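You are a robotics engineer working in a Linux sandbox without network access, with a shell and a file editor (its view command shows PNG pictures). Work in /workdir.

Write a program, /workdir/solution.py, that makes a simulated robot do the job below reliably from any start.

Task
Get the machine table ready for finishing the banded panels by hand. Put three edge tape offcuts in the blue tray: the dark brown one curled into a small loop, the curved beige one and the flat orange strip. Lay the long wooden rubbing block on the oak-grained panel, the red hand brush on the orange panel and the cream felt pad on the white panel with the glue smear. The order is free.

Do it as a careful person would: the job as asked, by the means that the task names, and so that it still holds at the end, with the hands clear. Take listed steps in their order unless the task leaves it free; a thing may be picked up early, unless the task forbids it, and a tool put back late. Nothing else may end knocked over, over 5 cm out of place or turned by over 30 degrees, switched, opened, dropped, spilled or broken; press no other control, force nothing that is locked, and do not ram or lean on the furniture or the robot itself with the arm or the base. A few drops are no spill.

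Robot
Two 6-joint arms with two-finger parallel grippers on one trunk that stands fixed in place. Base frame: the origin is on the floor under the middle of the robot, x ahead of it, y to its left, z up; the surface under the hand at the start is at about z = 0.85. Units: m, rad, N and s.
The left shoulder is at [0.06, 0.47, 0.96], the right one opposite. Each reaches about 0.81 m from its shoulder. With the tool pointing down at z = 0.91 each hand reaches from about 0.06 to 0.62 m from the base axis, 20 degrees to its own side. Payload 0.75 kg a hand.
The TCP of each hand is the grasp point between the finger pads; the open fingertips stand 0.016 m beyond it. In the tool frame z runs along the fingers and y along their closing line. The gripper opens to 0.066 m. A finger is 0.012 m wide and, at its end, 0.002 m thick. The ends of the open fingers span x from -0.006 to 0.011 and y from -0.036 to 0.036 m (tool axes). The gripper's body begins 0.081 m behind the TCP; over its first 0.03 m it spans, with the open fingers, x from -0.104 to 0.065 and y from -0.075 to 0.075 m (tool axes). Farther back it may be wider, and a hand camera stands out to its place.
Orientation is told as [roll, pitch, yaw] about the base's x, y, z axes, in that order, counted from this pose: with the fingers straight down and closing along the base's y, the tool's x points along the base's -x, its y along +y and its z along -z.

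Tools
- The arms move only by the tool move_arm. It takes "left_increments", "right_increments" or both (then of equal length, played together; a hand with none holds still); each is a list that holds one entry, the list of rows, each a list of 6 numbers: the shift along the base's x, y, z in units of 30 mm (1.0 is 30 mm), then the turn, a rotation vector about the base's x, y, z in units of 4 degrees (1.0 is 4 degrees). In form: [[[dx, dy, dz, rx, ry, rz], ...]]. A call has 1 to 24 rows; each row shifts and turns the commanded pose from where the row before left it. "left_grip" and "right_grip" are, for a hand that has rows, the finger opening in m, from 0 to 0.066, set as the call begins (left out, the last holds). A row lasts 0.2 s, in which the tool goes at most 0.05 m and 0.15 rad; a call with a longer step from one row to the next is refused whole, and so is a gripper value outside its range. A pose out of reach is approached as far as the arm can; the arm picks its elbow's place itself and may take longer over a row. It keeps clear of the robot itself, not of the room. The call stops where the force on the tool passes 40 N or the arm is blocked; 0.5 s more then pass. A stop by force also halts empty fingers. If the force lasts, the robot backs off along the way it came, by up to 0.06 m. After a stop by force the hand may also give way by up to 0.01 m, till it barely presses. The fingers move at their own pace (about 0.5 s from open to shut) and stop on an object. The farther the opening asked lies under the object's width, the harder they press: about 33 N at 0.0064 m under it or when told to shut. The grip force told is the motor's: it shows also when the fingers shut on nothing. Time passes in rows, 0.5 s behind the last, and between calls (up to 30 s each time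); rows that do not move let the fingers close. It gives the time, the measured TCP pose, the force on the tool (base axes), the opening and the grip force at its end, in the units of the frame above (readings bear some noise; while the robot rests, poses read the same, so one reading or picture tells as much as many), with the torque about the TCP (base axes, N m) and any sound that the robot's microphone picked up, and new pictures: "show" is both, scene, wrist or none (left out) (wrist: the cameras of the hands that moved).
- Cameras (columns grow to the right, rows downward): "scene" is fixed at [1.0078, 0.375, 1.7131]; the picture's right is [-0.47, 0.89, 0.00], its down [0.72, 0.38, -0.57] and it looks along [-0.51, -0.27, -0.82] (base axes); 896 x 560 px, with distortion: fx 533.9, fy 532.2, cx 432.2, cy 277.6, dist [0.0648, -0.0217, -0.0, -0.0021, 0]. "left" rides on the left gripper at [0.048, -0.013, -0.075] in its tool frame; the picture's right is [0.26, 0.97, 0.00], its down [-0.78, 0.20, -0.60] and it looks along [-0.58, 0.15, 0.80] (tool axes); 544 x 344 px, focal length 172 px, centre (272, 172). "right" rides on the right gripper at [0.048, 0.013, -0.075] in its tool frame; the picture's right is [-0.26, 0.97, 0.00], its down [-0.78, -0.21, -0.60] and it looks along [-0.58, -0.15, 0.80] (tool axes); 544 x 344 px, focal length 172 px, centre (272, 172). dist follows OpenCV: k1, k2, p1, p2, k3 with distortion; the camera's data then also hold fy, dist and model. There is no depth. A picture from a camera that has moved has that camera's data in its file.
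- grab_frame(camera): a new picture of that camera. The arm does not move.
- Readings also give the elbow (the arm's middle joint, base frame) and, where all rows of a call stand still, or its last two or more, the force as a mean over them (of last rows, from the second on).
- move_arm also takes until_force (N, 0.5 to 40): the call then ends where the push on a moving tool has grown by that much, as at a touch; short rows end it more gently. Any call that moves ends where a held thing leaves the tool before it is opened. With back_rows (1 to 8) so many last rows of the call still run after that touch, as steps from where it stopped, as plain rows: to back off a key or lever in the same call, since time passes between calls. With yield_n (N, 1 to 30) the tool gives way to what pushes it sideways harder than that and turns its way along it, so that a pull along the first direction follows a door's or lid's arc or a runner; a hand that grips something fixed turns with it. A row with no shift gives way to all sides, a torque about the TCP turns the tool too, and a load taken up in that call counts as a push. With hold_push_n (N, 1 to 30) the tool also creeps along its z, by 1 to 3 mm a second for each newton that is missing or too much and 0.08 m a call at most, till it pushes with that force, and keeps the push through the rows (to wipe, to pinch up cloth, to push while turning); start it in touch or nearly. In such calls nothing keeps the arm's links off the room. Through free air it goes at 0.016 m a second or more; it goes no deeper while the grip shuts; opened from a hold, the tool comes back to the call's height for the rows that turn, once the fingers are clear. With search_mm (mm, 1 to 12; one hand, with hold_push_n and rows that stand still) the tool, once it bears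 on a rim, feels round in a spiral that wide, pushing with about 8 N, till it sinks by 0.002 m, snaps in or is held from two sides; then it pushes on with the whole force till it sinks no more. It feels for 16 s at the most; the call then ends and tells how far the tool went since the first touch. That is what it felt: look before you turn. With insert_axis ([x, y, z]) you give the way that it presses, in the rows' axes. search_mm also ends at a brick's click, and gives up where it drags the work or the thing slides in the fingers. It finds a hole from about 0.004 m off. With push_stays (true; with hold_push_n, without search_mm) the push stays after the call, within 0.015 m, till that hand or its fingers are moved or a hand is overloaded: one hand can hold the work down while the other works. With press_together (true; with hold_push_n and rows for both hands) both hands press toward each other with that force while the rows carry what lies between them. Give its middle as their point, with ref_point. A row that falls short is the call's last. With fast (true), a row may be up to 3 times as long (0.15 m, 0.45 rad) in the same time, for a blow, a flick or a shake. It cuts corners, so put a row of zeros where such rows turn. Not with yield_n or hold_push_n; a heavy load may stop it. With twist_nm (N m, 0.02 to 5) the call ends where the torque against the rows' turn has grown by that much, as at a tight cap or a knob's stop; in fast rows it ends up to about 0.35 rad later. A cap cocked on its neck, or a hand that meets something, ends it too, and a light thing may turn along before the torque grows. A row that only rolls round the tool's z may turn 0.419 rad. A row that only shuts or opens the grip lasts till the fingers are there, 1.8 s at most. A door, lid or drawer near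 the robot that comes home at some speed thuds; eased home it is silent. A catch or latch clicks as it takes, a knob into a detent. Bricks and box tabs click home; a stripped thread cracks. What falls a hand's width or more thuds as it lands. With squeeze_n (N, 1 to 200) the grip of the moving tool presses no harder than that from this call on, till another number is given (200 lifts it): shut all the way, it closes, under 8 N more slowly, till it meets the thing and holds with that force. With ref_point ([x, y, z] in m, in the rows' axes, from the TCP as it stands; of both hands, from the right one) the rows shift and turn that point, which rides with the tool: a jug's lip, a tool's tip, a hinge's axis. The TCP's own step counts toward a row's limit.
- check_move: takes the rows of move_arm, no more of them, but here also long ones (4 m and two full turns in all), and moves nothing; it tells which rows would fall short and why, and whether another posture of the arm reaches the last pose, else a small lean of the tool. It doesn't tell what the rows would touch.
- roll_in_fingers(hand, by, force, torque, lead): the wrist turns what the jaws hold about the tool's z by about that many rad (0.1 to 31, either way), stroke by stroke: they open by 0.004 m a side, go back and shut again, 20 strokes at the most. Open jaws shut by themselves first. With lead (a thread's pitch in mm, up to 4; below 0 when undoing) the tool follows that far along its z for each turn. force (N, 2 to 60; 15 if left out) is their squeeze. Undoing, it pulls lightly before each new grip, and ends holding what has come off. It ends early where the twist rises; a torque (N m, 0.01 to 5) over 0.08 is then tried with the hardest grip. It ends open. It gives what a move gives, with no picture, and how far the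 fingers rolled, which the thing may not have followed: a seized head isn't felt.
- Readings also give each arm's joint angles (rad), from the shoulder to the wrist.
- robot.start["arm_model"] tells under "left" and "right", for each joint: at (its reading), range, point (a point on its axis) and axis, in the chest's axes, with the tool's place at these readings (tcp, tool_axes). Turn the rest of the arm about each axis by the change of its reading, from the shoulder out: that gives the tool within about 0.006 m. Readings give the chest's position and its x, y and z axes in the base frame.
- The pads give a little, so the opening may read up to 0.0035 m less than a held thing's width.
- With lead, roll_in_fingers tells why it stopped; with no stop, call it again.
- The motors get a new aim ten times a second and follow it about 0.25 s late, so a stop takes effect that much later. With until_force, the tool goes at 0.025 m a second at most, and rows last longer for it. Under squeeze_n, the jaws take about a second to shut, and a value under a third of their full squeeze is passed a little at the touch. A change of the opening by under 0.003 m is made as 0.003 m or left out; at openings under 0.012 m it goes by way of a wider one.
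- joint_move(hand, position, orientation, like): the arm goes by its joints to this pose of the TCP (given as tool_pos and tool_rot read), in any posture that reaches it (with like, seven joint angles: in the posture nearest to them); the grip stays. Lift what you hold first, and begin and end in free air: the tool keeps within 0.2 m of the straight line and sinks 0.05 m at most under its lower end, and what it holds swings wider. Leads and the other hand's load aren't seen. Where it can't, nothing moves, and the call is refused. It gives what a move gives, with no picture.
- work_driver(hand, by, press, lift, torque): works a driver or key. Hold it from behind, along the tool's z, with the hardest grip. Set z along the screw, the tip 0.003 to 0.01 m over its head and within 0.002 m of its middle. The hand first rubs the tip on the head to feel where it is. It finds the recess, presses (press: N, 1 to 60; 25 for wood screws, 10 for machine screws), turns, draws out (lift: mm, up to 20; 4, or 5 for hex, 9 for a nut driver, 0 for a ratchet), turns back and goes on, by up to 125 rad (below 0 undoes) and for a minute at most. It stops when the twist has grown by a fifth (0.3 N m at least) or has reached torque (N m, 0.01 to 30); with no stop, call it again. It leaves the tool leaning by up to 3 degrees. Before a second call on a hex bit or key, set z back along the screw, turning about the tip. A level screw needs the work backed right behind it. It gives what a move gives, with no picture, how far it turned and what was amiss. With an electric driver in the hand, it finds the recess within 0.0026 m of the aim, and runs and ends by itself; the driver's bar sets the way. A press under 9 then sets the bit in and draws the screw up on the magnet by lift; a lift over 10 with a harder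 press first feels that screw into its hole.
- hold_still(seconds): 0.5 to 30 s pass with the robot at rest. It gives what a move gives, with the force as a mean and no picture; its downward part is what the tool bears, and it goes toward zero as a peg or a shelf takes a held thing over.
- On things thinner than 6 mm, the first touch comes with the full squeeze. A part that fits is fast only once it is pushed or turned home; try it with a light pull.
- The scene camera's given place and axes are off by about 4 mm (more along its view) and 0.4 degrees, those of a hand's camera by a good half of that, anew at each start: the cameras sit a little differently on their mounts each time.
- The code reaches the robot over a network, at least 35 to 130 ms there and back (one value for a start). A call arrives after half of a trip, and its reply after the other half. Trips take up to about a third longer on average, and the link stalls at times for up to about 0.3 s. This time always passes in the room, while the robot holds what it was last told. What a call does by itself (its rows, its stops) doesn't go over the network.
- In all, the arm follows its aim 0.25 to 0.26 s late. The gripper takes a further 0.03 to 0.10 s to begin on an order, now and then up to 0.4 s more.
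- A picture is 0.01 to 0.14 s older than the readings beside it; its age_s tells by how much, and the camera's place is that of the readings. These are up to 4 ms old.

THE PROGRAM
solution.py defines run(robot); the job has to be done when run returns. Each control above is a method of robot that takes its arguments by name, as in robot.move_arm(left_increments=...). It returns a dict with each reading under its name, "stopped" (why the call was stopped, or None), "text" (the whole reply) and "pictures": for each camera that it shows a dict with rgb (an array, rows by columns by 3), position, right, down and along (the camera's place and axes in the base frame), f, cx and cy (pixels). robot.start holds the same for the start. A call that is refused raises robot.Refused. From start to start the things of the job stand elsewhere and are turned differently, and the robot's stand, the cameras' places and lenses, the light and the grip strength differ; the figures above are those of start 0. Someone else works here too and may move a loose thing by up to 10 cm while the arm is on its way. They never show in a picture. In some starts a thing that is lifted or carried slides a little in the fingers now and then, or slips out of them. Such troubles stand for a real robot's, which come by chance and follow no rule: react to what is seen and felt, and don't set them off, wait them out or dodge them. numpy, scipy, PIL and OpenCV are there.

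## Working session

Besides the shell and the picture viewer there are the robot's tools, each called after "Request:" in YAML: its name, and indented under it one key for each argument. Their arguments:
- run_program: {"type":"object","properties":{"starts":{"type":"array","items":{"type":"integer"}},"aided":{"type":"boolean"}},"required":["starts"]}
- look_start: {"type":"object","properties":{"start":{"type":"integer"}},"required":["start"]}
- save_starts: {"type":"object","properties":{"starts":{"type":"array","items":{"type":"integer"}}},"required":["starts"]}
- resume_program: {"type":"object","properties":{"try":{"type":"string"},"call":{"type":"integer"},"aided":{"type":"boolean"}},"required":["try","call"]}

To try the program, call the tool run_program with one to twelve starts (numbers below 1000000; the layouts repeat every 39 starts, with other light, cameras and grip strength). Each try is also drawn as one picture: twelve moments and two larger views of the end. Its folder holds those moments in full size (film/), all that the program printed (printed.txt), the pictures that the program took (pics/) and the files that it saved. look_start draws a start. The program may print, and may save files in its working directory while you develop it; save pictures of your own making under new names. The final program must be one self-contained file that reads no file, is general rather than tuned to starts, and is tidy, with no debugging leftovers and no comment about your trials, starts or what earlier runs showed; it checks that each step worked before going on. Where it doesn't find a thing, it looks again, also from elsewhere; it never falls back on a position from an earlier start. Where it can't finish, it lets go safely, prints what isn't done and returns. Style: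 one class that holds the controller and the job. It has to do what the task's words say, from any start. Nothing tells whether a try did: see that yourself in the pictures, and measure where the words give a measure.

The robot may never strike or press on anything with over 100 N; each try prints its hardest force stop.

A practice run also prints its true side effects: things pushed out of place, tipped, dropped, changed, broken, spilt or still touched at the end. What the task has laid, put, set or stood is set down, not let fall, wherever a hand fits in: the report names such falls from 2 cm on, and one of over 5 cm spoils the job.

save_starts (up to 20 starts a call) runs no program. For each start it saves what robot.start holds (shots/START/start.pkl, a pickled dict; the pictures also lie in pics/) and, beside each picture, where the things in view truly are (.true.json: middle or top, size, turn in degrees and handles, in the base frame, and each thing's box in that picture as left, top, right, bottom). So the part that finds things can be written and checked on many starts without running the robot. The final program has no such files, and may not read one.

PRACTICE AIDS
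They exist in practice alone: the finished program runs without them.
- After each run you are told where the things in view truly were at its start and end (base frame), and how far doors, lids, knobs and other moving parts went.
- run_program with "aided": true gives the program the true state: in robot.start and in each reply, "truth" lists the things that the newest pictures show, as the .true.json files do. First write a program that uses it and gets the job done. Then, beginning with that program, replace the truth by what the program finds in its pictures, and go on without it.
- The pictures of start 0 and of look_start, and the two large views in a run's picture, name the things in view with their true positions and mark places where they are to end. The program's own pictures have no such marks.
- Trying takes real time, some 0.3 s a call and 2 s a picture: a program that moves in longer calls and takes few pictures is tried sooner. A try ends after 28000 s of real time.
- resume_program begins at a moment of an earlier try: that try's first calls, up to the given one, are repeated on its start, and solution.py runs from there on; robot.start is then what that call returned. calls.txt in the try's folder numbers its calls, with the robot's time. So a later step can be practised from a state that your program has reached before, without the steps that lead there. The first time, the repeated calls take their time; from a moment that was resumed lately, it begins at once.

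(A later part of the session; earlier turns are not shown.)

```bash
cd /workdir; sed -n 1,420p src/p5.py
```

```text
# ---------------------------------------------------------------- the job

STILL = [0.0] * 6
ROW_UNITS = np.repeat([0.03, 4 * DEG], 3)
PARKING = {'left': tool_pose(0.3, 0.4, 1.06, -35 * DEG, 30 * DEG), 'right': tool_pose(0.3, -0.4, 1.06, 35 * DEG, 30 * DEG)}
VIEWPOINTS = [(0.42, -0.2), (0.42, 0.15), (0.27, 0.05), (0.27, -0.2), (0.3, 0.35), (0.55, -0.3), (0.55, 0.3)]
WIDE_OPEN = 0.066
TOUCH = 2  # N on the table; pressed harder, the fingertips jam as they open or shut
MOST_TRIES = 6
HIGHEST_COST = 45  # a dearer plan would bump into something


class Job:
    """The controller for both arms, and the job that it does with them.

    A step that does not work out raises RuntimeError; the job then looks round and plans anew.
    """

    def __init__(self, robot):
        self.robot, self.reply = robot, robot.start
        self.flaws = {hand: np.zeros(9) for hand in SHOULDERS}  # how far each joint and the arm lie off their readings
        self.doubt = {hand: np.diag(FLAWS ** 2) for hand in SHOULDERS}  # the covariance of those flaws
        self.lead = {hand: np.zeros(6) for hand in SHOULDERS}  # how far the aim runs ahead of each joint
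        self.mounts, self.table_tints = {}, {}
        self.scene_camera = self.edge = self.held = None
        self.clutter = np.full(GRID.shape[:2], TABLE, np.float32)
        self.things, self.taken, self.laid = {}, set(), set()
        self.seen = dict.fromkeys(SHAPES, 0.0)  # each thing's best merit since the last look round
        self.tries = dict.fromkeys(GOALS, 0)
        self.tried = []  # where the tool was sent to take a thing, and where things would not go down

    # ------------------------------------------------------------ moving

    def reading(self, hand):
        rotation = Rotation.from_euler('xyz', self.reply[hand + '_tool_rot']).as_matrix() @ DOWN
        return pose(rotation, self.reply[hand + '_tool_pos'])

    def joints(self, hand):
        return joints_for(hand, self.reading(hand))[0]

    def tool_at(self, hand, joints):
        """Where the tool truly is when the joints read so."""
        return pose(position=self.flaws[hand][6:]) @ frame_for(hand, joints + self.flaws[hand][:6])

    def joints_at(self, hand, tool):
        """What the joints read when the tool is truly there, or as near to it as the arm should stretch."""
        return joints_for(hand, pose(position=-self.flaws[hand][6:]) @ tool, LONGEST_SPAN)[0] - self.flaws[hand][:6]

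    def tool(self, hand):
        return self.tool_at(hand, self.joints(hand))

    def width(self, hand):
        return self.reply[hand + '_width']

    def carried_points(self, hand, opening=None):
        """Points on the hand and under its load, in the tool's axes."""
        load = [apply(self.held.grip, self.held.thing.shape.underside)] if self.held and self.held.hand == hand else []
        return np.vstack([hand_points(opening or self.width(hand))] + load)

    def command(self, hand, rows, grip=None, **options):
        """Send rows of steps, in m and rad, and keep track of what the hand holds."""
        if grip is not None:
            options[hand + '_grip'] = float(min(grip, WIDE_OPEN))
        for first in range(0, len(rows), 24):
            options[hand + '_increments'] = [(np.array(rows[first:first + 24]) / ROW_UNITS).tolist()]
            try:
                self.reply = self.robot.move_arm(**options)
            except self.robot.Refused as refusal:
                raise RuntimeError(f'a move was refused: {refusal}') from refusal
            if self.held:
                self.held.thing.pose = self.tool(self.held.hand) @ self.held.grip
            if self.reply['stopped']:
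                self.lead[hand] = np.zeros(6)
                if 'left the tool' in self.reply['stopped']:
                    if not self.held:
                        return
                    self.forget_load()
                raise RuntimeError(self.reply['stopped'])

    def follow(self, hand, frames, **options):
        """Take the tool through the poses, each joint's aim leading it by its stiction."""
        joints = self.joints(hand)
        aim, rows = frame_for(hand, joints + self.lead[hand]), []
        for frame in frames:
            change = (self.joints_at(hand, frame) - joints + np.pi) % (2 * np.pi) - np.pi
            joints = joints + change
            self.lead[hand] = np.clip(self.lead[hand] + 8 * change, -STICTION, STICTION)
            for ahead in line(aim, frame_for(hand, joints + self.lead[hand]), 0.045, 0.14):
                rows.append(between(aim, ahead))
                aim = ahead
        self.command(hand, rows, **options)

    def settle(self, hand, target, rounds=4, shift=0.002):
        """Go straight to the target and correct what is missing, but do not lean on what is touched."""
        for _ in range(rounds):
            self.follow(hand, line(self.tool(hand), target, 0.012, 0.06))
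            if near_to(self.tool(hand), target, shift, 0.02) or self.reply[hand + '_contact_force'][2] > 14:
                break

    def rise(self, hand, height):
        self.settle(hand, raised(self.tool(hand), height), 2, 0.006)

    def travel(self, hand, target, opening=None):
        """Go over everything in the way to above the target: a load as low as is safe, an empty hand well clear."""
        first, last = self.joints(hand), self.joints_at(hand, target)
        count = int(max(abs(last - first) * [24, 16, 10, 9, 9, 9])) + 2
        frames = np.array([self.tool_at(hand, joints) for joints in np.linspace(first, last, count)])
        if self.held:  # it stays over the table, where it could be taken again after a slip
            inward = (np.linalg.inv(self.edge.pose) @ frames @ self.held.grip)[:, :1, 3]
            frames[:, :3, 3] += np.maximum(0.055 - inward, 0) * self.edge.pose[:3, 0]
        cloud = apply(frames, self.carried_points(hand, opening))
        lowest = cloud[..., 2].min(axis=1)
        heights = cv2.dilate(height_map(self.resting(), self.clutter), np.ones((17, 17)))
        margins = 0.028 + 0.1 * np.linalg.norm(cloud[..., :2] - frames[:, None, :2, 3], axis=2)
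        level = (lowest + (heights[cells(cloud)] + margins - cloud[..., 2]).max(axis=1)).max()
        if not self.held:
            level = max(level, TABLE + 0.11)
        frames = raised(frames, np.maximum(level - lowest, 0))
        self.follow(hand, line(self.tool(hand), frames[0]) + list(frames[1:]), grip=opening)
        self.settle(hand, frames[-1], 1)

    def park(self, hand):
        if not near_to(self.tool(hand), PARKING[hand], 0.04, 0.2):
            self.travel(hand, PARKING[hand], WIDE_OPEN)

    def make_way_for(self, hand):
        self.park('left' if hand == 'right' else 'right')

    # ------------------------------------------------------------ seeing

    def resting(self, but=None):
        return [thing for thing in self.things.values()
                if thing.name != but and not (self.held and thing is self.held.thing)]

    def fingers(self, hand, tool):
        return [body(f'finger {side}', FINGERS[side], tool @ pose(position=(0, side * self.width(hand) / 2, 0)))
                for side in FINGERS]

    def fit(self, view, camera_play=(0.0, 0.0), limit=0.0):
        """Fit the camera and the resting things to the view, and look nearby for those that have moved."""
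        things, expected = self.resting(), view.pose
        for second_round in (False, True):
            view.pose, before = expected, [thing.pose for thing in things]
            sharp = [np.linalg.norm(thing.pose[:3, 3] - view.pose[:3, 3]) < 0.003 * view.focal[0] for thing in things]
            for thing, is_sharp in zip(things, sharp):
                thing.play = is_sharp * (level_play(0.002, 0.012) if thing.name in SUPPORTS else level_play(0.005, 0.08))
            locate_camera(view, things, camera_play, limit)
            moved = False
            for thing, frame, is_sharp in zip(things, before, sharp):
                if thing.match < 0.4:
                    thing.pose = frame
                if thing.match < 0.55 and thing.share > 0.3 and is_sharp and not second_round:
                    moved |= self.find(thing.name, view, thing.match + 0.15, thing.pose)
            if not moved:
                break
        for thing in things:
            self.seen[thing.name] = max(self.seen[thing.name], merit_of(thing))

    def find(self, name, view, least=0.0, near=None, thorough=False):
        """Search the view for a fit of the thing with at least that merit. What lies on a support goes along with it."""
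        found = search(view, name, self.resting(but=name), near, thorough)
        if not found or merit_of(found) < least or self.clutter[cells(found.pose[:3, 3])] > TABLE + 0.06:
            return False
        thing = self.things.setdefault(name, found)
        surprise = ramp(np.linalg.norm(found.pose[:2, 3] - thing.pose[:2, 3]), 0.12, 0.3)
        if self.is_done(name) and not is_on(self.things[GOALS[name]], found):
            surprise = max(surprise, 0.8)
        if merit_of(found) < 0.62 + 0.25 * surprise:
            return False
        if found.shape.period == np.pi and found.pose[:3, 0] @ thing.pose[:3, 0] < 0:
            found.pose = found.pose @ flat(0, 0, np.pi)
        for other in self.resting(but=name):
            if GOALS.get(other.name) == name and self.is_done(other.name):
                other.pose = found.pose @ np.linalg.inv(thing.pose) @ other.pose
        vars(thing).update(vars(found))
        self.seen[name] = merit_of(found)
        return True

    def overview(self):
        """Bring the things and the table's edge up to date with the fixed camera."""
        picture = self.robot.grab_frame(camera='scene')['pictures']['scene']
        if self.scene_camera is None:
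            view = make_view(picture, camera_pose(picture))
            for name in list(SUPPORTS) + ['brush', 'block']:
                self.find(name, view)
            for thing in self.resting():
                thing.play = level_play(0.03, 0.05)
            refine(view, self.resting(), [], (0.008, 0.01))
            self.scene_camera = view.pose
        view = make_view(picture, self.scene_camera, self.things.values())
        self.fit(view)
        self.edge = body('edge', None, find_edge(view, flat(0.26, 0, 0, TABLE), 0.14, 0.35, 8 * DEG)[0])
        return view

    def hand_view(self, hand, **options):
        """A new view from the hand's camera, in which the fingers and their load count as hidden."""
        self.command(hand, [STILL], show='wrist', **options)
        picture, reading = self.reply['pictures'][hand], self.reading(hand)
        if hand not in self.mounts:
            view = make_view(picture, camera_pose(picture))
            refine(view, self.fingers(hand, reading), [], (0.002, 0.001), (8, 5, 3, 3))
            self.mounts[hand] = np.linalg.inv(reading) @ view.pose
        view = make_view(picture, self.tool(hand) @ self.mounts[hand], self.things.values(), self.table_tints.get(hand))
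        self.table_tints[hand] = view.table
        view.clear *= 1 - cv2.dilate(silhouettes(view, self.fingers(hand, self.tool(hand))), np.ones((5, 5)))
        if self.held:
            self.see_load(view)
            self.check_load()
            view.clear *= 1 - cv2.dilate(silhouettes(view, [self.held.thing]), np.ones((15, 15)))
        return view

    def look(self, hand, **options):
        """See with the hand's camera where the hand, the things round it and its load are."""
        first = hand not in self.mounts
        view = self.hand_view(hand, **options)
        self.fit(view, (0.015, 0.03) if first else (0.005, 0.015), (8 if first else 4) * DEG)
        self.correct(hand, view.pose @ np.linalg.inv(self.mounts[hand]))
        return view

    def correct(self, hand, tool):
        """Learn the arm's flaws from the tool's true pose, by a step of a Kalman filter."""
        slopes = jacobian(hand, self.joints(hand) + self.flaws[hand][:6])
        doubt = self.doubt[hand] + np.diag(DRIFT ** 2)
        gain = doubt @ slopes.T @ np.linalg.inv(slopes @ doubt @ slopes.T + np.diag(SIGHT ** 2))
        self.flaws[hand] += gain @ between(self.tool(hand), tool)
        self.doubt[hand] = doubt - gain @ slopes @ doubt
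        if self.held:
            self.held.thing.pose = self.tool(self.held.hand) @ self.held.grip

    def see_load(self, view):
        """See how the held thing sits in the fingers: it can slide and swing between them."""
        thing, tool = self.held.thing, self.tool(self.held.hand)
        thing.pose, thing.play = tool @ self.held.grip, np.zeros((6, 6))
        refine(view, [thing], [], spans=(3,))
        unmoved = thing.match
        shifts, spins = tool[:3, :3] * (0.006, 0.001, 0.005), tool[:3, :3] * (0.04, thing.shape.swing, 0.04)
        thing.play = np.block([[shifts, np.cross(spins.T, thing.pose[:3, 3] - tool[:3, 3]).T], [np.zeros((3, 3)), spins]])
        refine(view, [thing], [], spans=(12, 9, 6, 4, 3, 3))
        if thing.match > max(0.5, unmoved + 0.12) and not thing.shape.soft:  # squashed, it seems farther off
            self.held.grip = np.linalg.inv(tool) @ thing.pose
        thing.pose, thing.match = tool @ self.held.grip, max(thing.match, unmoved)

    def check_load(self):
        """Make sure that the thing is still held. Tape on its edge is too thin for the fingers' width alone to tell."""
        thing, form = self.held.thing, self.held.thing.shape
        shut = self.width(self.held.hand) < max(0.7 * form.width, form.shut + 0.001)
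        if shut and (form.width > 0.002 or thing.match < 0.4):
            self.forget_load()
            raise RuntimeError(f'the {thing.name} is not in the fingers')

    def survey(self):
        """Park both hands and find all things, looking from more places while any are in doubt."""
        first = not self.mounts
        self.seen = dict.fromkeys(SHAPES, 0.0)
        for hand in SHOULDERS:
            self.park(hand)
        views = [self.overview()]
        if first:
            self.find_doubtful(views)
        views += [self.look(hand) for hand in SHOULDERS]
        if first:
            self.align_to_hands(views)
        self.find_doubtful(views[1:] if first else views)
        self.clutter = clutter_heights(views, self.resting(), self.edge.pose)
        self.find_doubtful(views, thorough=True)
        for thing in self.resting():
            if thing.name in self.doubtful():
                self.find_doubtful([self.look_from_above(*thing.pose[:2, 3])], thorough=True)
        for x, y in VIEWPOINTS:
            if any(self.seen[name] < 0.55 and name not in self.laid for name in self.doubtful()):
                self.find_doubtful([self.look_from_above(x, y)], thorough=True)

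    def doubtful(self):
        return [name for name, merit in self.seen.items() if merit < (0.35 if name in self.laid else 0.72)]

    def find_doubtful(self, views, thorough=False):
        for name in SHAPES:
            for near in [self.things[name].pose, None] if name in self.laid else [None]:
                for view in views:
                    if name in self.doubtful():
                        self.find(name, view, self.seen[name] + 0.05, near, thorough)

    def look_from_above(self, x, y):
        hand = 'left' if y > 0 else 'right'
        away = np.array([x, y]) - SHOULDERS[hand][:2]
        x, y = SHOULDERS[hand][:2] + unit(away) * np.clip(np.linalg.norm(away) + 0.01, 0.3, 0.66)
        self.make_way_for(hand)
        self.travel(hand, tool_pose(x, y, TABLE + 0.14, np.arctan2(away[1], away[0]),
                                    35 * DEG * ramp(np.linalg.norm(away), 0.4, 0.66)), WIDE_OPEN)
        return self.look(hand)

    def align_to_hands(self, views):
        """Shift all that was seen so that it agrees with the hands' readings, which are truer than the fixed camera."""
        shift = np.mean([self.reading(hand) - self.tool(hand) for hand in SHOULDERS], axis=0)[:3, 3] * (1, 1, 0)
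        for item in self.resting() + views + [self.edge]:
            item.pose = pose(position=shift) @ item.pose
        self.scene_camera = views[0].pose
        for flaws in self.flaws.values():
            flaws[6:] += shift

    # ------------------------------------------------------------ handling

    def choices(self, thing):
        """The spots on the thing's goal and, for when those are out of reach, on the table."""
        goal, heights = self.things[GOALS[thing.name]], height_map(self.resting(but=thing.name), self.clutter)
        shared = thing.name in ('curve', 'loop') and not self.laid & {'curve', 'loop'}
        spots = spots_on(goal, thing, heights, shared)
        spots.costs += wariness(spots.poses, self.tried)
        return [spots, spots_on_table(self.edge, goal, thing, heights, 12 + 6 * self.tries[thing.name])]

    def plan(self, thing):
        """How to take the thing. The flat strip can only be taken where it overhangs, so it is first slid there."""
        heights, holds = height_map(self.resting(but=thing.name), self.clutter), thing.shape.holds
        if thing.name == 'strip':
            holds = holds[apply(np.linalg.inv(self.edge.pose) @ thing.pose, at_height(holds[:, :2], 0))[:, 0] < -0.008]
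            if not len(holds):
                return plan_slide(thing, self.edge, heights, self.tried)
        ways = grasps(thing, holds, thing.shape.tips, distance_field(heights, thing.pose[2, 3]), self.tried)
        return plan_carry(thing, ways, self.choices(thing))

    def reach_for(self, thing, way, short=0.0):
        """Bring the open fingers round the thing, correcting by sight on the way down."""
        hand, planned = way.hand, thing.pose
        self.tried.append(planned @ way.grasp)
        self.make_way_for(hand)
        self.travel(hand, planned @ way.grasp, way.opening)
        above = thing.shape.size[2] + 0.016 - (way.grasp @ np.r_[FINGERTIP, 1])[2]
        for stage, height in enumerate((above, above, short)):
            self.look(hand)
            if (thing.match < 0.4 or thing.share < 0.15) and (stage or thing.share > 0.5):
                raise RuntimeError(f'the {thing.name} is not where it was seen')
            if not near_to(planned, thing.pose, 0.012, 0.2):
                raise RuntimeError(f'the {thing.name} has moved')
            if near_to(self.tool(hand), raised(thing.pose @ way.grasp, above), 0.004, 0.04):
                height = short
            self.settle(hand, raised(thing.pose @ way.grasp, height))
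            if height == short:
                break
        if (abs(between(self.tool(hand), raised(thing.pose @ way.grasp, short))[:3]) > (0.01, 0.01, 0.007)).any():
            raise RuntimeError(f'the fingers did not get round the {thing.name}')

    def close_on(self, thing, way, opening, **options):
        """Shut the fingers, which brings the thing to the middle between them."""
        self.command(way.hand, [STILL] * 4, grip=opening, squeeze_n=12 if thing.shape.soft else 200, **options)
        width, force = self.width(way.hand), self.reply[way.hand + '_finger_force']
        if (width < opening + 0.0006 and force < 0.8) if opening else width < 0.7 * thing.shape.width - 0.001:
            raise RuntimeError(f'the fingers shut beside the {thing.name}')
        missed = np.linalg.inv(self.tool(way.hand)) @ thing.pose @ way.grasp
        grip = pose(position=missed[:3, 3] * (1, 0, 1)) @ np.linalg.inv(way.grasp)
        self.held = SimpleNamespace(hand=way.hand, thing=thing, grip=grip)
        self.taken.add(thing.name)
        self.laid.discard(thing.name)

    def forget_load(self):
        """The thing has left the fingers and should lie level below where it was."""
        thing, self.held = self.held.thing, None
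        x, y = thing.pose[:2, 3]
        thing.pose = flat(x, y, yaw_of(thing.pose), floor_height(self.resting(), thing.pose[None, :3, 3])[0])

    def release(self):
        hand, form = self.held.hand, self.held.thing.shape
        self.forget_load()
        width = max(self.width(hand), form.width)
        if form.size[2] > 0.05:  # a tall thing settles between the fingers first, lest it topple
            self.command(hand, [STILL] * 6, grip=width + 0.005)
        self.command(hand, [STILL] * 3, grip=width + 0.012)
        self.rise(hand, form.size[2] + 0.045)

    def put_down_here(self):
        """Lower the held thing on to whatever is under it, and let go."""
        hand = self.held.hand
        points = apply(self.tool(hand), self.carried_points(hand))
        gap = (points[:, 2] - height_map(self.resting(), self.clutter)[cells(points)]).min()
        self.settle(hand, raised(self.tool(hand), -max(gap, 0)))
        self.laid.add(self.held.thing.name)
        self.release()

    def pick(self, thing, way):
        self.reach_for(thing, way)
        self.close_on(thing, way, thing.shape.shut)
        floor = thing.pose[2, 3]
        for _ in range(3):  # a thing that swings in the fingers is slow to come clear
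            self.rise(way.hand, 0.03)
            self.look(way.hand)
            if apply(thing.pose, thing.shape.underside)[:, 2].min() > floor + 0.012:
                break

    def lay(self):
        """Carry the held thing to its goal and set it down there."""
        hand, thing, grip = self.held.hand, self.held.thing, self.held.grip
        spot = plan_laying(self.held, self.tool(hand), self.flaws[hand][6:], self.choices(thing))
        if not np.isfinite(spot.cost):
            self.put_down_here()
            raise RuntimeError(f'there is no place within reach for the {thing.name}')
        base, planned = spot.base, spot.base.pose
        self.travel(hand, planned @ spot.local @ np.linalg.inv(grip))
        for height in (0.016, -0.001):
            self.look(hand)
            if (base.share > 0.15 and base.match < 0.4) or not near_to(planned, base.pose, 0.012, 0.1):
                raise RuntimeError(f'the {base.name} has moved')
            if not near_to(grip, self.held.grip, 0.012, 0.2):
                raise RuntimeError(f'the {thing.name} has shifted in the fingers')
            target = base.pose @ spot.local @ np.linalg.inv(self.held.grip)
            lowest = apply(target, self.carried_points(hand))[:, 2].min()
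            target = raised(target, spot.floor + height - lowest)
            self.settle(hand, target)
        if not near_to(self.tool(hand), target, 0.012, 0.15):
            self.tried.append(base.pose @ spot.local)
            raise RuntimeError(f'the {thing.name} did not get down to its place')
        self.laid.add(thing.name)
        self.release()
        self.look(hand)
        if thing.match < 0.3:
            raise RuntimeError(f'the {thing.name} is not seen where it was laid')

    def slide(self, strip, plan):
        """Guide the strip between the fingertips, which stay on the table, until it overhangs the edge."""
        hand = plan.way.hand
        self.reach_for(strip, plan.way, short=0.002)
        self.command(hand, [STILL] * 4, hold_push_n=TOUCH)
```

```bash
cd /workdir; sed -n 420,560p src/p5.py; cat src/debug.py
```

```text
        self.command(hand, [STILL] * 4, hold_push_n=TOUCH)
        self.close_on(strip, plan.way, 0.0205, hold_push_n=TOUCH)
        via, end = plan.stops
        try:
            for stop in [via, nudged(end, np.r_[0.025 * self.edge.pose[:3, 0], 0, 0, 0])] + 4 * [end]:
                step = between(strip.pose, stop) * (1, 1, 0, 0, 0, 1)
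                if abs(step[0]) < 0.003 and abs(step[1]) < 0.01 and abs(step[5]) < 0.15:
                    continue
                frames = [self.tool(hand)] + [frame @ np.linalg.inv(self.held.grip)
                                              for frame in line(strip.pose, nudged(strip.pose, step), 0.01)]
                self.command(hand, [between(*pair) for pair in zip(frames, frames[1:])], hold_push_n=5)
                self.watch_slide(hand)
        finally:
            self.lead[hand] = np.zeros(6)
            if self.held:
                self.release()
        self.look(hand)

    def watch_slide(self, hand):
        """See that the strip is still between the fingertips, and that the table's edge is no nearer than thought."""
        strip = self.held.thing
        inward, along = (np.linalg.inv(self.edge.pose) @ strip.pose)[:2, 3]
        if inward > 0.08:
            self.look(hand, hold_push_n=TOUCH)
        else:
            tips = apply(self.tool(hand), finger_points(self.width(hand)))
            self.correct(hand, raised(self.tool(hand), TABLE - tips[:, 2].min()))
            expected = self.edge.pose @ flat(0, along, 0)
            found, clearness = find_edge(self.hand_view(hand, hold_push_n=TOUCH), expected, 0.025, 0.15, 4 * DEG)
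            nearer = (np.linalg.inv(expected) @ found)[0, 3] - 0.004  # its lit front can make it seem farther
            if clearness > 0.35 and nearer > 0:
                self.correct(hand, pose(position=-nearer * expected[:3, 0]) @ self.tool(hand))
        if strip.match < 0.45 and self.width(hand) < strip.shape.width - 0.0008:
            raise RuntimeError('the strip did not come along')

    # ------------------------------------------------------------ the whole job

    def is_done(self, name):
        """Whether the thing was laid and is still on its goal. An offcut that slipped into the tray is left there."""
        handled = self.taken if GOALS.get(name) == 'tray' else self.laid
        return name in handled and is_on(self.things[GOALS[name]], self.things[name])

    def open_steps(self):
        return [name for name, goal in GOALS.items() if min(self.seen[name], self.seen[goal]) > 0.4
                and not self.is_done(name) and self.tries[name] < MOST_TRIES]

    def next_step(self):
        """The first thing that is easy to get at, else the easiest; one that has failed often waits its turn."""
        self.overview()
        options = []
        for name in self.open_steps():
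            plan = self.plan(self.things[name])
            options.append((plan.cost + 3 * max(self.tries[name] - 2, 0), name, plan))
            if options[-1][0] < 8:
                break
        return min(options, key=lambda option: option[0], default=(0, None, None))[1:]

    def work(self):
        """Do one step: lay what is held, or else slide or take the next thing."""
        if self.held:
            name = self.held.thing.name
            self.tries[name] += 0.5
            self.lay() if self.tries[name] < MOST_TRIES + 2 else self.put_down_here()
            return
        name, plan = self.next_step()
        if name:
            self.tries[name] += 0.5
            if plan.cost > HIGHEST_COST:
                self.tries[name] += 2
                raise RuntimeError(f'there is no safe way to get at the {name}')
            if hasattr(plan, 'stops'):
                self.slide(self.things[name], plan)
            else:
                self.pick(self.things[name], plan.way)

    def recover(self):
        """Get clear after a step that failed, and see how things stand."""
        if self.held:
            self.rise(self.held.hand, 0.01)
            self.overview()
            self.look(self.held.hand)
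            return
        self.lift_hands()
        self.survey()

    def lift_hands(self):
        for hand in SHOULDERS:
            if self.tool(hand)[2, 3] < TABLE + 0.11:
                self.command(hand, [STILL] * 3, grip=self.width(hand) + 0.016)
                self.rise(hand, TABLE + 0.13 - self.tool(hand)[2, 3])

    def run(self):
        step = self.survey
        for _ in range(120):
            try:
                step()
            except RuntimeError as trouble:
                print(f'Trying again: {trouble}.')
                step = self.recover
                continue
            if self.held or self.open_steps():
                step = self.work
            elif step == self.work:
                step = self.survey
            else:
                break
        self.finish()

    def finish(self):
        """Leave the hands empty and clear, and tell what is not done."""
        try:
            if self.held:
                self.put_down_here()
            self.lift_hands()
            for hand in SHOULDERS:
                self.park(hand)
        except RuntimeError as trouble:
            print(f'The hands could not be parked: {trouble}.')
        for name, goal in GOALS.items():
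            if not self.is_done(name):
                print(f'Not done: the {name} has not been laid {"in" if goal == "tray" else "on"} the {goal}.')
            elif self.seen[name] < 0.35:
                print(f'Not confirmed: the {name} was laid, but is not seen at the end.')
        if all(self.is_done(name) and self.seen[name] >= 0.35 for name in GOALS):
            print('Done: all six things are seen in their places.')


def run(robot):
    Job(robot).run()


# ---------------------------------------------------------------- development logging (not in the final program)
import pickle, sys, time, copy as copy_
sys.path.insert(0, '/workdir/dev')
import truth as _truth
from PIL import Image
_REN = dict(orange='orange panel', oak='oak panel', white='white panel', arc='curve')
_moves = []
_log = open('log.txt', 'w')
def _p(*a): print(*a, file=_log, flush=True)
def _f(v, k=1000, d=1): return '[' + ' '.join(f'{x * k:.{d}f}' for x in v) + ']'
def _e(e): return _f(e[:3]) + _f(e[3:], 1 / DEG)
def _draw(view, things, name):
    im = np.clip(view.rgb, 0, 255).astype(np.uint8).copy()
    for t in things:
        rim = contour(view, t, list(things), 0.004)
        for u in project(view, rim.points): cv2.circle(im, tuple(np.round(u * 8).astype(int)), 5, (0, 255, 0), -1, cv2.LINE_AA, 3)
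    Image.fromarray(im).save(name, quality=88)

class Logged(Job):
    @property
    def error(self): return {h: between(self.reading(h), self.tool(h)) for h in SHOULDERS}
    n = 0
    calls = 0
    def report(self, tag, view, truth=None, extra=()):
        o = ''
        T = {_REN.get(k, k): v for k, v in _truth.norm(truth).items()} if truth else {}
        for t in self.things.values():
            if t.share > .12:
                o += f' {t.name[:3]}:{t.match:.2f}/{t.share:.1f}'.replace('0.', '.')
                if t.name in T and t.name != 'curve':
                    d = np.hypot(*(np.array(T[t.name]['centre'][:2]) - (t.pose @ np.r_[0, 0, t.shape.size[2] / 2, 1])[:2])) * 1000
                    if d > 8: o += f'<{d:.0f}>'
        _p(f'  #{self.n} c{self.calls} {tag}{o}')
        _draw(view, list(self.things.values()) + list(extra), f'fit{self.n:03d}.jpg'); self.n += 1
    def command(self, hand, rows, grip=None, **options):
        self.calls += (len(rows) + 23) // 24
        before = self.reading(hand)
        try: super().command(hand, rows, grip, **options)
        finally:
            F = self.reply[hand + '_contact_force']
            _moves.append(dict(c=self.calls, hand=hand, rows=np.array(rows), before=before, after=self.reading(hand), lead=self.lead[hand].copy(), F=F, goal=self.goal, error=self.error[hand].copy(),
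                               options={k: v for k, v in options.items() if 'incr' not in k}, held=self.held and self.held.thing.name, w=self.width(hand), stopped=self.reply['stopped'], q=self.reply.get(hand + '_joint angles'), t=self.reply['clock']))
            self.goal = None
            if np.linalg.norm(F) > 30: _p('    force', F, 'c', self.calls, f'span {joints_for(hand, self.reading(hand))[1]:.3f}')
    goal = None
    def follow(self, hand, frames, **o):
        self.goal = frame_for(hand, self.joints_at(hand, frames[-1])); super().follow(hand, frames, **o)
    def overview(self):
        self.calls += 1
        v = super().overview(); self.report(f'scene edge {self.edge.pose[0, 3]:.4f} {yaw_of(self.edge.pose) / DEG:.1f}', v); return v
    def hand_view(self, hand, **o):
        state = copy_.deepcopy({k: v for k, v in vars(self).items() if k not in ('robot', 'reply', 'clutter', 'things', 'held', 'view')})
        state['things'] = {n: ([s is t.shape for s in SHAPES[n]].index(True), t.pose) for n, t in self.things.items()}
        state['held'] = self.held and (self.held.hand, self.held.thing.name, self.held.grip)
        self.g0 = self.held and self.held.grip
        try: self.view = super().hand_view(hand, **o); self.e0 = self.error[hand]
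        finally:
            if self.reply.get('pictures'): pickle.dump((hand, state, self.reply), open(f'look{self.n:03d}.pkl', 'wb'))
        return self.view
    def watch_slide(self, hand, **o):
        try: super().watch_slide(hand, **o)
        finally:
            if self.held:
                self.tell(hand); _p(f'      overhang {35 - 1000 * (np.linalg.inv(self.edge.pose) @ self.held.thing.pose)[0, 3]:.1f}')
    def look(self, hand, **o):
        v = super().look(hand, **o)
        if not o: self.tell(hand)
        return v
    def tell(self, hand):
        tag = f'{hand[0]} t{self.reply["clock"]:.0f} z{self.tool(hand)[2, 3]:.3f} err{_e(self.error[hand])} d{np.linalg.norm((self.error[hand] - self.e0)[:3]) * 1000:.1f}/{np.linalg.norm((self.error[hand] - self.e0)[3:]) / DEG:.1f}'
        if self.held:
            e = between(np.linalg.inv(self.g0), np.linalg.inv(self.held.grip)); tag += (f' dgrip{_e(e)}' if abs(e).max() > 1e-6 else '') + f' w{self.width(hand)}'
        self.report(tag, self.view, self.reply.get('truth'))
        if self.held and self.reply.get('truth'):
            T = {_REN.get(k, k): v for k, v in _truth.norm(self.reply['truth']).items()}.get(self.held.thing.name)
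            t = self.held.thing; z = apply(t.pose, np.vstack(t.shape.solids))[:, 2]
            if T: _p(f'      load true tilt {T["tilt"]} z {T["foot_top_z"]} | mine tilt {np.arccos(min(t.pose[2, 2], 1)) / DEG:.0f} z {z.min():.3f} {z.max():.3f}')
    def settle(self, hand, target, rounds=4, shift=0.002):
        c = self.calls; super().settle(hand, target, rounds, shift)
        if rounds > 2: _p(f'    settle x{self.calls - c} miss{_e(between(target, self.tool(hand)))} F{self.reply[hand + "_contact_force"]}')
    def find(self, name, view, least=0.0, near=None, thorough=False):
        old = self.things[name].pose if name in self.things else None
        r = super().find(name, view, least, near, thorough)
        if old is not None or not r: _p('    find', name, 'near' if near is not None else '', 'thorough' if thorough else '', r, (_e(between(old, self.things[name].pose)) + f' {merit_of(self.things[name]):.2f}') if r else '')
        return r
    def plan(self, thing):
        p = super().plan(thing)
        if np.isfinite(p.cost):
            g = p.way.grasp; _p(f'PLAN {thing.name} c{self.calls} cost {p.cost:.1f} ({p.way.cost:.1f}) {p.way.hand} at {_f(g[:2, 3])} tilt {np.arctan2(-g[2, 0], -g[2, 2]) / DEG:.0f} open {p.way.opening}', [(_f(s[:2, 3]), round(yaw_of(s) / DEG)) for s in getattr(p, 'stops', [])] or '')
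        else: _p('PLAN', thing.name, 'none')
        return p
    def release(self):
        h = self.held.hand; n = self.held.thing.name
        super().release()
    def lay(self):
        _p('LAY', self.held.thing.name, 'c', self.calls); super().lay()
    def close_on(self, thing, way, opening, **o):
        try: super().close_on(thing, way, opening, **o)
        finally: _p('    closed', self.width(way.hand), self.reply[way.hand + '_finger_force'])
    def recover(self):
        _p('RECOVER c', self.calls, self.reply['stopped'], getattr(self, 'last', '')); super().recover()
    def work(self):
        try: super().work()
        except RuntimeError as e: self.last = str(e)[:80]; raise
    def survey(self):
        _p('SURVEY'); super().survey()
        Image.fromarray(np.uint8(np.clip((height_map(self.resting(), self.clutter) - TABLE) / .18, 0, 1) ** .6 * 255)).save(f'map{self.n:03d}.png')

class Dropping(Logged):
    """fault injection: lets things fall on their first carry"""
    def __init__(self, robot):
        super().__init__(robot); self.rng = np.random.default_rng(int(abs(robot.start['left_joint angles'][0]) * 1e3 + abs(robot.start['right_tool_pos'][0]) * 1e6))
        self.todrop = {n for n in GOALS if self.rng.random() < DROP}; self.carrying = False
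    def travel(self, hand, target, opening=None):
        self.carrying = bool(self.held and self.held.thing.name in self.todrop)
        try: super().travel(hand, target, opening)
        finally: self.carrying = False
    def follow(self, hand, frames, **o):
        if not self.carrying: return super().follow(hand, frames, **o)
        self.carrying = False; t = self.held.thing; self.todrop.discard(t.name)
        k = int(self.rng.uniform(0, .8) * len(frames)) + 1; super().follow(hand, frames[:k], **o)
        silent = self.rng.random() < .3
        _p('INJECT drop', t.name, 'silent' if silent else '', _f(t.pose[:3, 3])); print('INJECT', t.name, 'silent' if silent else '')
        self.command(hand, [STILL] * 4, grip=max(self.width(hand), t.shape.width) + .01); self.command(hand, [STILL] * 3, grip=t.shape.shut)
        if silent: return super().follow(hand, frames[k:] or frames[-1:], **o)
        self.forget_load(); raise RuntimeError('the held thing left the tool')

DROP = 0

def run(robot):
    t0, c0 = time.time(), time.process_time()
    try: (Dropping if DROP else Logged)(robot).run()
    finally: pickle.dump(_moves, open('moves.pkl', 'wb')); _p('real time', round(time.time() - t0), 'cpu', round(time.process_time() - c0))
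```

```bash
cd /workdir; cat src/p2.py
```

```text
# ---------------------------------------------------------------- pictures

def project(view, points):
    return to_pixels(view, (points - view.pose[:3, 3]) @ view.pose[:3, :3])


def to_pixels(view, local):
    depth = local[..., 2:]
    return np.where(depth > 0.01, local[..., :2] / np.maximum(depth, 0.01) * view.focal + view.centre, -1e4)


def sample(image, pixels, outside=0.0):
    """The image's values at pixels, an array of any shape that ends in 2."""
    listed = pixels.reshape(-1, 2)
    padded = np.zeros((len(listed) // 1024 + 1, 1024, 2), np.float32)
    padded.reshape(-1, 2)[:len(listed)] = listed
    values = cv2.remap(image, padded, None, cv2.INTER_LINEAR, borderValue=outside)
    return values.reshape(-1, *image.shape[2:])[:len(listed)].reshape(pixels.shape[:-1] + image.shape[2:])


def silhouettes(view, things):
    """A mask of the pixels that the things cover."""
    mask = np.zeros(view.clear.shape, np.uint8)
    for thing in things:
        for solid in thing.shape.solids:
            local = apply(np.linalg.inv(view.pose) @ thing.pose, solid)
            if local[:, 2].max() > 0.011:
                local[:, 2] = np.maximum(local[:, 2], 0.011)
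                cv2.fillConvexPoly(mask, cv2.convexHull(to_pixels(view, local).round().astype(np.int32)), 1)
    return mask


def camera_pose(picture):
    axes = np.array([picture[key] for key in ('right', 'down', 'along')]).T
    return pose(Rotation.from_matrix(axes).as_matrix(), picture['position'])


def make_view(picture, frame, things=(), table=None):
    """A pinhole view from that pose, with one map for each colour, judged against the table's colour."""
    rgb = np.asarray(picture['rgb'], np.float32)
    focal = np.array([picture['f'], picture.get('fy', picture['f'])])
    centre = np.array([picture['cx'], picture['cy']]) - 0.5
    clear = np.ones(rgb.shape[:2], np.float32)
    if picture.get('dist') is not None:
        lens = np.array([[focal[0], 0, centre[0]], [0, focal[1], centre[1]], [0, 0, 1]])
        rgb, clear = (cv2.undistort(image, lens, np.asarray(picture['dist'], float)) for image in (rgb, clear))
    view = SimpleNamespace(rgb=rgb, focal=focal, centre=centre, pose=frame,
                           clear=cv2.erode(clear, np.ones((3, 3)), borderValue=0))
    logs = np.log(cv2.GaussianBlur(rgb, (0, 0), 0.7) + 6)
    tint = np.dstack([logs[..., 0] - logs[..., 1], logs[..., 1] - logs[..., 2], logs.mean(axis=2)])
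    view.table = table_tint(view, tint, things, table)
    view.tint = tint - view.table
    view.colours = colour_maps(view.tint)
    view.colours['cream'] = np.maximum(view.colours['cream'], 0.7 * ramp(rgb.min(axis=2), 240, 250))  # burnt out
    panel = silhouettes(view, [thing for thing in things if thing.name == 'white panel']) > 0
    if panel.any():  # there, only what is yellower than the panel counts as cream
        yellow = view.tint[panel, 1]
        view.colours['cream'][panel] *= ramp(yellow - np.percentile(yellow, 35), 0.01, 0.03)
    return view


def table_tint(view, tint, things, earlier):
    """The table's red, yellow and light: it is the bluest of the wide, pale surfaces."""
    pixels = project(view, at_height(combinations(np.arange(0.24, 0.9, 0.005), np.arange(-0.4, 0.6, 0.005)), TABLE))
    tints = sample(tint, pixels)[sample(silhouettes(view, things), pixels) == 0]
    tints = tints[(abs(tints[:, :2]).max(axis=1) < 0.2) & (tints[:, 2] > 4.3)]
    if len(tints) < 50:
        return np.float32([0.03, -0.04, 5.1]) if earlier is None else earlier
    return np.median(tints[abs(tints[:, 1] - np.percentile(tints[:, 1], 25)) < 0.025], axis=0)


def colour_maps(tint):
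    red, yellow, light = tint[..., 0], tint[..., 1], tint[..., 2]
    hue, strength = np.arctan2(yellow, red) / DEG, np.hypot(red, yellow)

    def hued(low, high, weakest):
        return ramp(hue, low - 5, low + 5) * ramp(hue, high + 5, high - 5) * ramp(strength / weakest, 0.6, 1.4)

    blue = ramp(-red - 0.5 * yellow, 0.07, 0.17)
    pale = ramp(strength, 0.24, 0.17) * ramp(light, -1.5, -1.2) * ramp(yellow - abs(red), -0.01, 0.02)
    hairline = ramp(red - cv2.GaussianBlur(red, (0, 0), 3), 0.005, 0.015) * ramp(red, 0.012, 0.03)
    brown = np.maximum(ramp(red, 0.04, 0.09), hairline) * ramp(light, -0.2, -0.45) * ramp(yellow - red, 0.11, 0.06)
    glare = ramp(light, -0.35, -0.05)  # it pales what is glossy
    return {
        'red': hued(-15, 18, 0.3 - 0.17 * glare),
        'orange': hued(24, 53, 0.22 - 0.13 * glare) * ramp(light, -1.4, -1.0),
        'warm': hued(24, 76, 0.2),
        'wood': hued(53, 76, 0.16),
        'beige': hued(42, 80, 0.08),
        'blue': blue,
        'brown': np.maximum(brown, 0.6 * ramp(light, -0.8, -1.2) * (1 - blue)) * ramp(strength, 0.45, 0.35),
        'black': ramp(light, -0.45, -0.75) * ramp(strength, 0.2, 0.12),
        'cream': pale * ramp(yellow, 0.04, 0.07),
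        'white': pale * ramp(yellow, 0.015, 0.04) * ramp(light, -0.25, 0.0),
    }


def edge_contrast(thing, inner, outer, tint_change):
    """How clearly a colour ends or changes its shade, which is all there is to see on a ground of like colour."""
    change = np.linalg.norm(tint_change * np.float32([2, 2, 0.4]), axis=-1)
    worth = 0.7 if thing.pose[2, 3] > TABLE + 0.003 else 0.45
    return np.maximum(inner - outer, worth * inner * ramp(change, 0.04, 0.1))


# ---------------------------------------------------------------- fitting shapes to pictures

def contour(view, thing, blockers=(), spacing=0.005):
    """Points on the thing's outline that the camera sees, with their outward normals."""
    eye = view.pose[:3, 3]
    forward = unit(unit(thing.pose[:3, 3] - eye) - 3 * UP)
    across = unit(np.cross(forward, [1.0, 0.0, 0.0]))
    axes = np.array([across, np.cross(forward, across), forward]).T
    starts, ends, middles = [], [], []
    for part in thing.shape.parts:
        corners = apply(thing.pose, part) - eye
        local = corners @ axes
        order = cv2.convexHull(np.float32(local[:, :2] / np.maximum(local[:, 2:], 0.005)), returnPoints=False)[:, 0]
        starts.append(corners[order])
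        ends.append(corners[np.roll(order, -1)])
        middles.append(np.tile(corners.mean(axis=0), (len(order), 1)))
    starts, ends, middles = np.vstack(starts), np.vstack(ends), np.vstack(middles)
    normals = unit(np.cross(starts, ends))
    depth = -np.sum(normals * middles, axis=1)
    counts = np.round(np.linalg.norm(ends - starts, axis=1) / spacing + 0.2).astype(int)
    edge = np.repeat(np.arange(len(counts)), counts)
    share = (np.arange(len(edge)) - (np.cumsum(counts) - counts)[edge] + 0.5) / counts[edge]
    points, outward = eye + starts[edge] + share[:, None] * (ends - starts)[edge], (normals * np.sign(depth)[:, None])[edge]
    coloured = np.arange(len(thing.shape.solids)) < len(thing.shape.parts)  # these blend in also from behind
    outer = ~pierced(thing, eye, points + 0.0012 * outward, np.where(coloured, 10.0, 0.99 * thing.shape.veiled))
    if thing.shape.colour == 'white':  # a lit side looks like the top, so the edge between them is unsure
        gaps = 7 * np.linalg.norm(points - eye, axis=1, keepdims=True) / view.focal[0]
        outer &= ~pierced(thing, eye, points + gaps * outward, 10.0)
    shown = outer.copy()
    if blockers:
        shown &= sample(view.clear, project(view, points)) > 0.99
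        for blocker in blockers:
            if blocker.name != thing.name and shown.any():
                shown[shown] = ~pierced(blocker, eye, points[shown], 0.97, margin=0.001)
    depth = abs(depth)[edge][shown]
    scale = view.focal[0] / np.linalg.norm(points[shown] - eye, axis=1)  # pixels per metre
    return SimpleNamespace(points=points[shown], outward=outward[shown], depth=depth, scale=scale,
                           grain=np.maximum(0.001 * scale, 1), weight=0.1 + ramp(depth * scale, 1, 2.5),
                           share=shown.sum() / max(outer.sum(), 1))


def flanks(rim, gap):
    """Points about gap inside and outside the contour."""
    return (rim.points - np.minimum(gap, rim.depth)[:, None] * rim.outward,
            rim.points + np.reshape(gap, (-1, 1)) * rim.outward)


def find_edges(view, thing, rim, span):
    """For each contour point: its pixel, its normal, how far along that the colour ends, and how clearly.

    Distances are counted in grains: a pixel or, from close by, a millimetre.
    """
    pixels = project(view, rim.points)
    along = unit(project(view, rim.points + 1e-4 * np.cross(rim.outward, unit(rim.points - view.pose[:3, 3]))) - pixels)
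    normals = along[:, ::-1] * [1, -1]
    normals *= np.sign(np.sum(normals * (project(view, rim.points + 1e-4 * rim.outward) - pixels), axis=1))[:, None]
    steps = np.arange(-span - 3, span + 3.1, 0.5)
    across = pixels[:, None] + steps[:, None] * (rim.grain[:, None] * normals)[:, None]
    like, tint, rgb, clear = (sample(image, across) for image in
                              (view.colours[thing.shape.colour], view.tint, view.rgb, view.clear))
    at = np.arange(6, len(steps) - 6)
    contrast = edge_contrast(thing, np.max([like[:, at - k] for k in (2, 3, 4)], axis=0),
                             (like[:, at + 2] + like[:, at + 4]) / 2,
                             np.mean([tint[:, at - k] - tint[:, at + k] for k in (2, 4, 6)], axis=0))
    contrast *= np.minimum(clear[:, at - 5], clear[:, at + 5]) > 0.99
    slope = np.linalg.norm(rgb[:, at + 1] - rgb[:, at - 1], axis=2)
    merit = contrast * np.sqrt(np.minimum(slope, 40) + 2) * np.exp(-0.5 * (steps[at] / span) ** 2)
    rows, best = np.arange(len(pixels))[:, None], merit.argmax(axis=1)[:, None]
    near = np.clip(best + np.arange(-3, 4), 0, len(at) - 1)
    weight = np.maximum(slope[rows, near] - 0.6 * slope[rows, near].max(axis=1, keepdims=True), 1e-6)
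    shift = (weight * steps[at][near]).sum(axis=1) / weight.sum(axis=1)
    return pixels, normals / rim.grain[:, None], shift, contrast[rows, best][:, 0]


def refine(view, things, blockers, camera_play=(0.0, 0.0), spans=(10, 6, 4, 3, 3)):
    """Move the camera and the things, each within its play, until the contours lie on the colour edges."""
    bodies = [view] + things
    first = [item.pose for item in bodies]
    plays = [np.diag(np.repeat(camera_play, 3))] + [thing.play for thing in things]
    moves = np.zeros(6 * len(bodies))
    for span in spans:
        rows, shifts, weights = [np.zeros((0, len(moves)))], [[]], [[]]
        for k, thing in enumerate(things, 1):
            rim = contour(view, thing, things + blockers)
            nearness = np.minimum(rim.scale / 1600, 1)
            thing.share, thing.extent, thing.match = rim.share, nearness.sum(), 0.0
            if len(rim.points) < 4:
                continue
            pixels, normals, shift, contrast = find_edges(view, thing, rim, span)
            hits = ramp(contrast, 0.15, 0.7) * ramp(abs(shift), 2.5, 1.0)
            thing.match = np.average(hits, weights=rim.weight * nearness)
            pull = np.stack([np.sum((project(view, rim.points + 1e-5 * axis) - pixels) * normals, axis=1)
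                             for axis in np.eye(3)], axis=1) / 1e-5
            row = np.zeros((len(pull), len(moves)))
            row[:, :6] = -np.c_[pull, np.cross(rim.points - view.pose[:3, 3], pull)] @ plays[0]
            row[:, 6 * k:6 * k + 6] = np.c_[pull, np.cross(rim.points - thing.pose[:3, 3], pull)] @ plays[k]
            rows.append(row)
            shifts.append(shift)
            weights.append(ramp(contrast, 0.2, 0.7) * nearness)
        rows, shifts, weights = np.vstack(rows), np.concatenate(shifts), np.concatenate(weights)
        step = np.zeros(len(moves))
        for tolerance in (span, span / 2, span / 3, span / 4):
            weighed = rows.T * weights / (1 + ((shifts - rows @ step) / tolerance) ** 2) ** 2
            step = np.linalg.solve(weighed @ rows + np.eye(len(moves)), weighed @ shifts - moves)
        moves += step
        for k, item in enumerate(bodies):
            item.pose = nudged(first[k], plays[k] @ moves[6 * k:6 * k + 6])


def aim_camera(view, things, limit):
    """Turn the camera, by no more than limit, to where the things' contours fit its picture best."""
    angles = np.arange(-limit, limit + DEG / 2, DEG)
    spins = combinations(angles, angles, [-2 * DEG, 0, 2 * DEG])
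    turns = Rotation.from_rotvec(spins).as_matrix()
    score = -20 * np.linalg.norm(spins, axis=1)
    for thing in things:
        rim = contour(view, thing, things, 0.01)
        if len(rim.points) >= 4:
            like = cv2.GaussianBlur(view.colours[thing.shape.colour], (0, 0), 2.5)
            inner, outer = (sample(like, to_pixels(view, (points - view.pose[:3, 3]) @ view.pose[:3, :3] @ turns), np.nan)
                            for points in flanks(rim, 5 / rim.scale))
            score += np.nan_to_num(inner - outer) @ rim.scale / view.focal[0]
    view.pose = view.pose @ pose(turns[score.argmax()])


def locate_camera(view, things, camera_play, limit):
    """Fit camera and things to the picture. A wide search only counts where it does clearly better than a close one."""
    best = None
    for spans in ((6, 4, 3, 3), (14, 10, 6, 4, 3, 3)):
        trial = [copy(item) for item in [view] + things]
        if best and limit:
            aim_camera(trial[0], things, limit)
        refine(trial[0], trial[1:], [], camera_play, spans)
        evidence = sum(thing.extent * ramp(thing.match, 0.45, 0.9) for thing in trial[1:])
        if evidence < 5:
            trial[0].pose = view.pose
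        if not best or evidence > 1.05 * best[0] + 4:
            best = (evidence, trial)
        if all(thing.match > 0.8 or thing.extent < 4 for thing in trial[1:]):
            break
    for item, fitted in zip([view] + things, best[1]):
        vars(item).update(vars(fitted))


def candidates(view, form, like, floor, near):
    """The few level poses at the floor's height where the shape's contour fits the edges of that map best."""
    step, tile, pad = np.clip(form.size[1] / 9, 0.003, 0.01), 40, 60
    xs, ys = (np.arange(low - pad * step, high + (pad + tile) * step, step) for low, high in ((0.2, 0.85), (-0.7, 0.7)))
    ground = sample(cv2.GaussianBlur(like, (0, 0), 0.7), project(view, at_height(combinations(xs, ys), floor)))
    windows = np.lib.stride_tricks.sliding_window_view(ground.reshape(len(xs), len(ys)), (tile, tile))
    eye, found = view.pose[:3, 3], []
    for i, j in combinations(*(np.arange(pad, len(axis) - pad - tile, tile) for axis in (xs, ys))):
        middle = np.array([xs[i + tile // 2], ys[j + tile // 2]])
        if windows[i - 10:i + 11:20, j - 10:j + 11:20].sum() < 10:
            continue
        if near is not None and abs(middle - near[:2, 3]).max() > 0.15 + tile * step / 2:
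            continue
        for yaw in np.linspace(0, form.period, int(form.period * form.size[0] / 3.5 / step), endpoint=False):
            rim = contour(view, body('', form, flat(*middle, yaw, floor)), spacing=min(form.size[0] / 12, 0.02))
            if len(rim.points) < 4:
                continue
            layers = []
            for points in flanks(rim, 1.2 * step):
                shadows = eye + (points - eye) * ((floor - eye[2]) / (points[:, 2:] - eye[2]))
                offsets = np.clip(np.round((shadows[:, :2] - middle) / step), -pad, pad).astype(int)
                layers.append(windows[i + offsets[:, 0], j + offsets[:, 1]])
            score = np.tensordot(rim.weight / rim.weight.sum(), layers[0] * (1 - layers[1]), 1)
            di, dj = np.unravel_index(score.argmax(), score.shape)
            found.append((score.max(), flat(xs[i + di], ys[j + dj], yaw, floor)))
    kept = []
    for score, frame in sorted(found, key=lambda entry: -entry[0])[:80]:
        if score > 0.15 and sum(np.linalg.norm(frame[:2, 3] - other[:2, 3]) < 0.04 for other in kept) < 2:
            kept.append(frame)
    return kept[:8]


def search(view, name, others, near=None, thorough=False):
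    """The best fit of the named thing in the view, anywhere or near a pose; None if there is no fair one.

    A thorough search also tries the supports and the other ways in which the thing can lie.
    """
    places = ['tray'] if name == 'strip' else SUPPORTS  # the edges of the orange panel would pass for the strip
    supports = [other for other in others if thorough and name in GOALS and other.name in places]
    fits = []
    for support in [None] + supports:
        claimed = silhouettes(view, [other for other in others if other is not support])
        unclaimed = view.clear * (1 - cv2.dilate(claimed, np.ones((3, 3))))
        floor, around = (TABLE + SUPPORTS[support.name], support.pose) if support else (TABLE, near)
        for form in SHAPES[name] if thorough else SHAPES[name][:1]:
            for frame in candidates(view, form, view.colours[form.colour] * unclaimed, floor, around):
                thing = body(name, form, frame)
                thing.play = level_play(0.02, 0.3)
                refine(view, [thing], others, spans=(6, 4, 3, 3))
                lies = name in SUPPORTS or floor_height(others, thing.pose[None, :3, 3]) == floor
                if lies and (near is None or np.linalg.norm(thing.pose[:2, 3] - near[:2, 3]) < 0.16):
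                    fits.append(thing)
    return max((thing for thing in fits if merit_of(thing) > 0.62), key=merit_of, default=None)


def merit_of(thing):
    return thing.match * ramp(thing.share, 0.1, 0.7)
```

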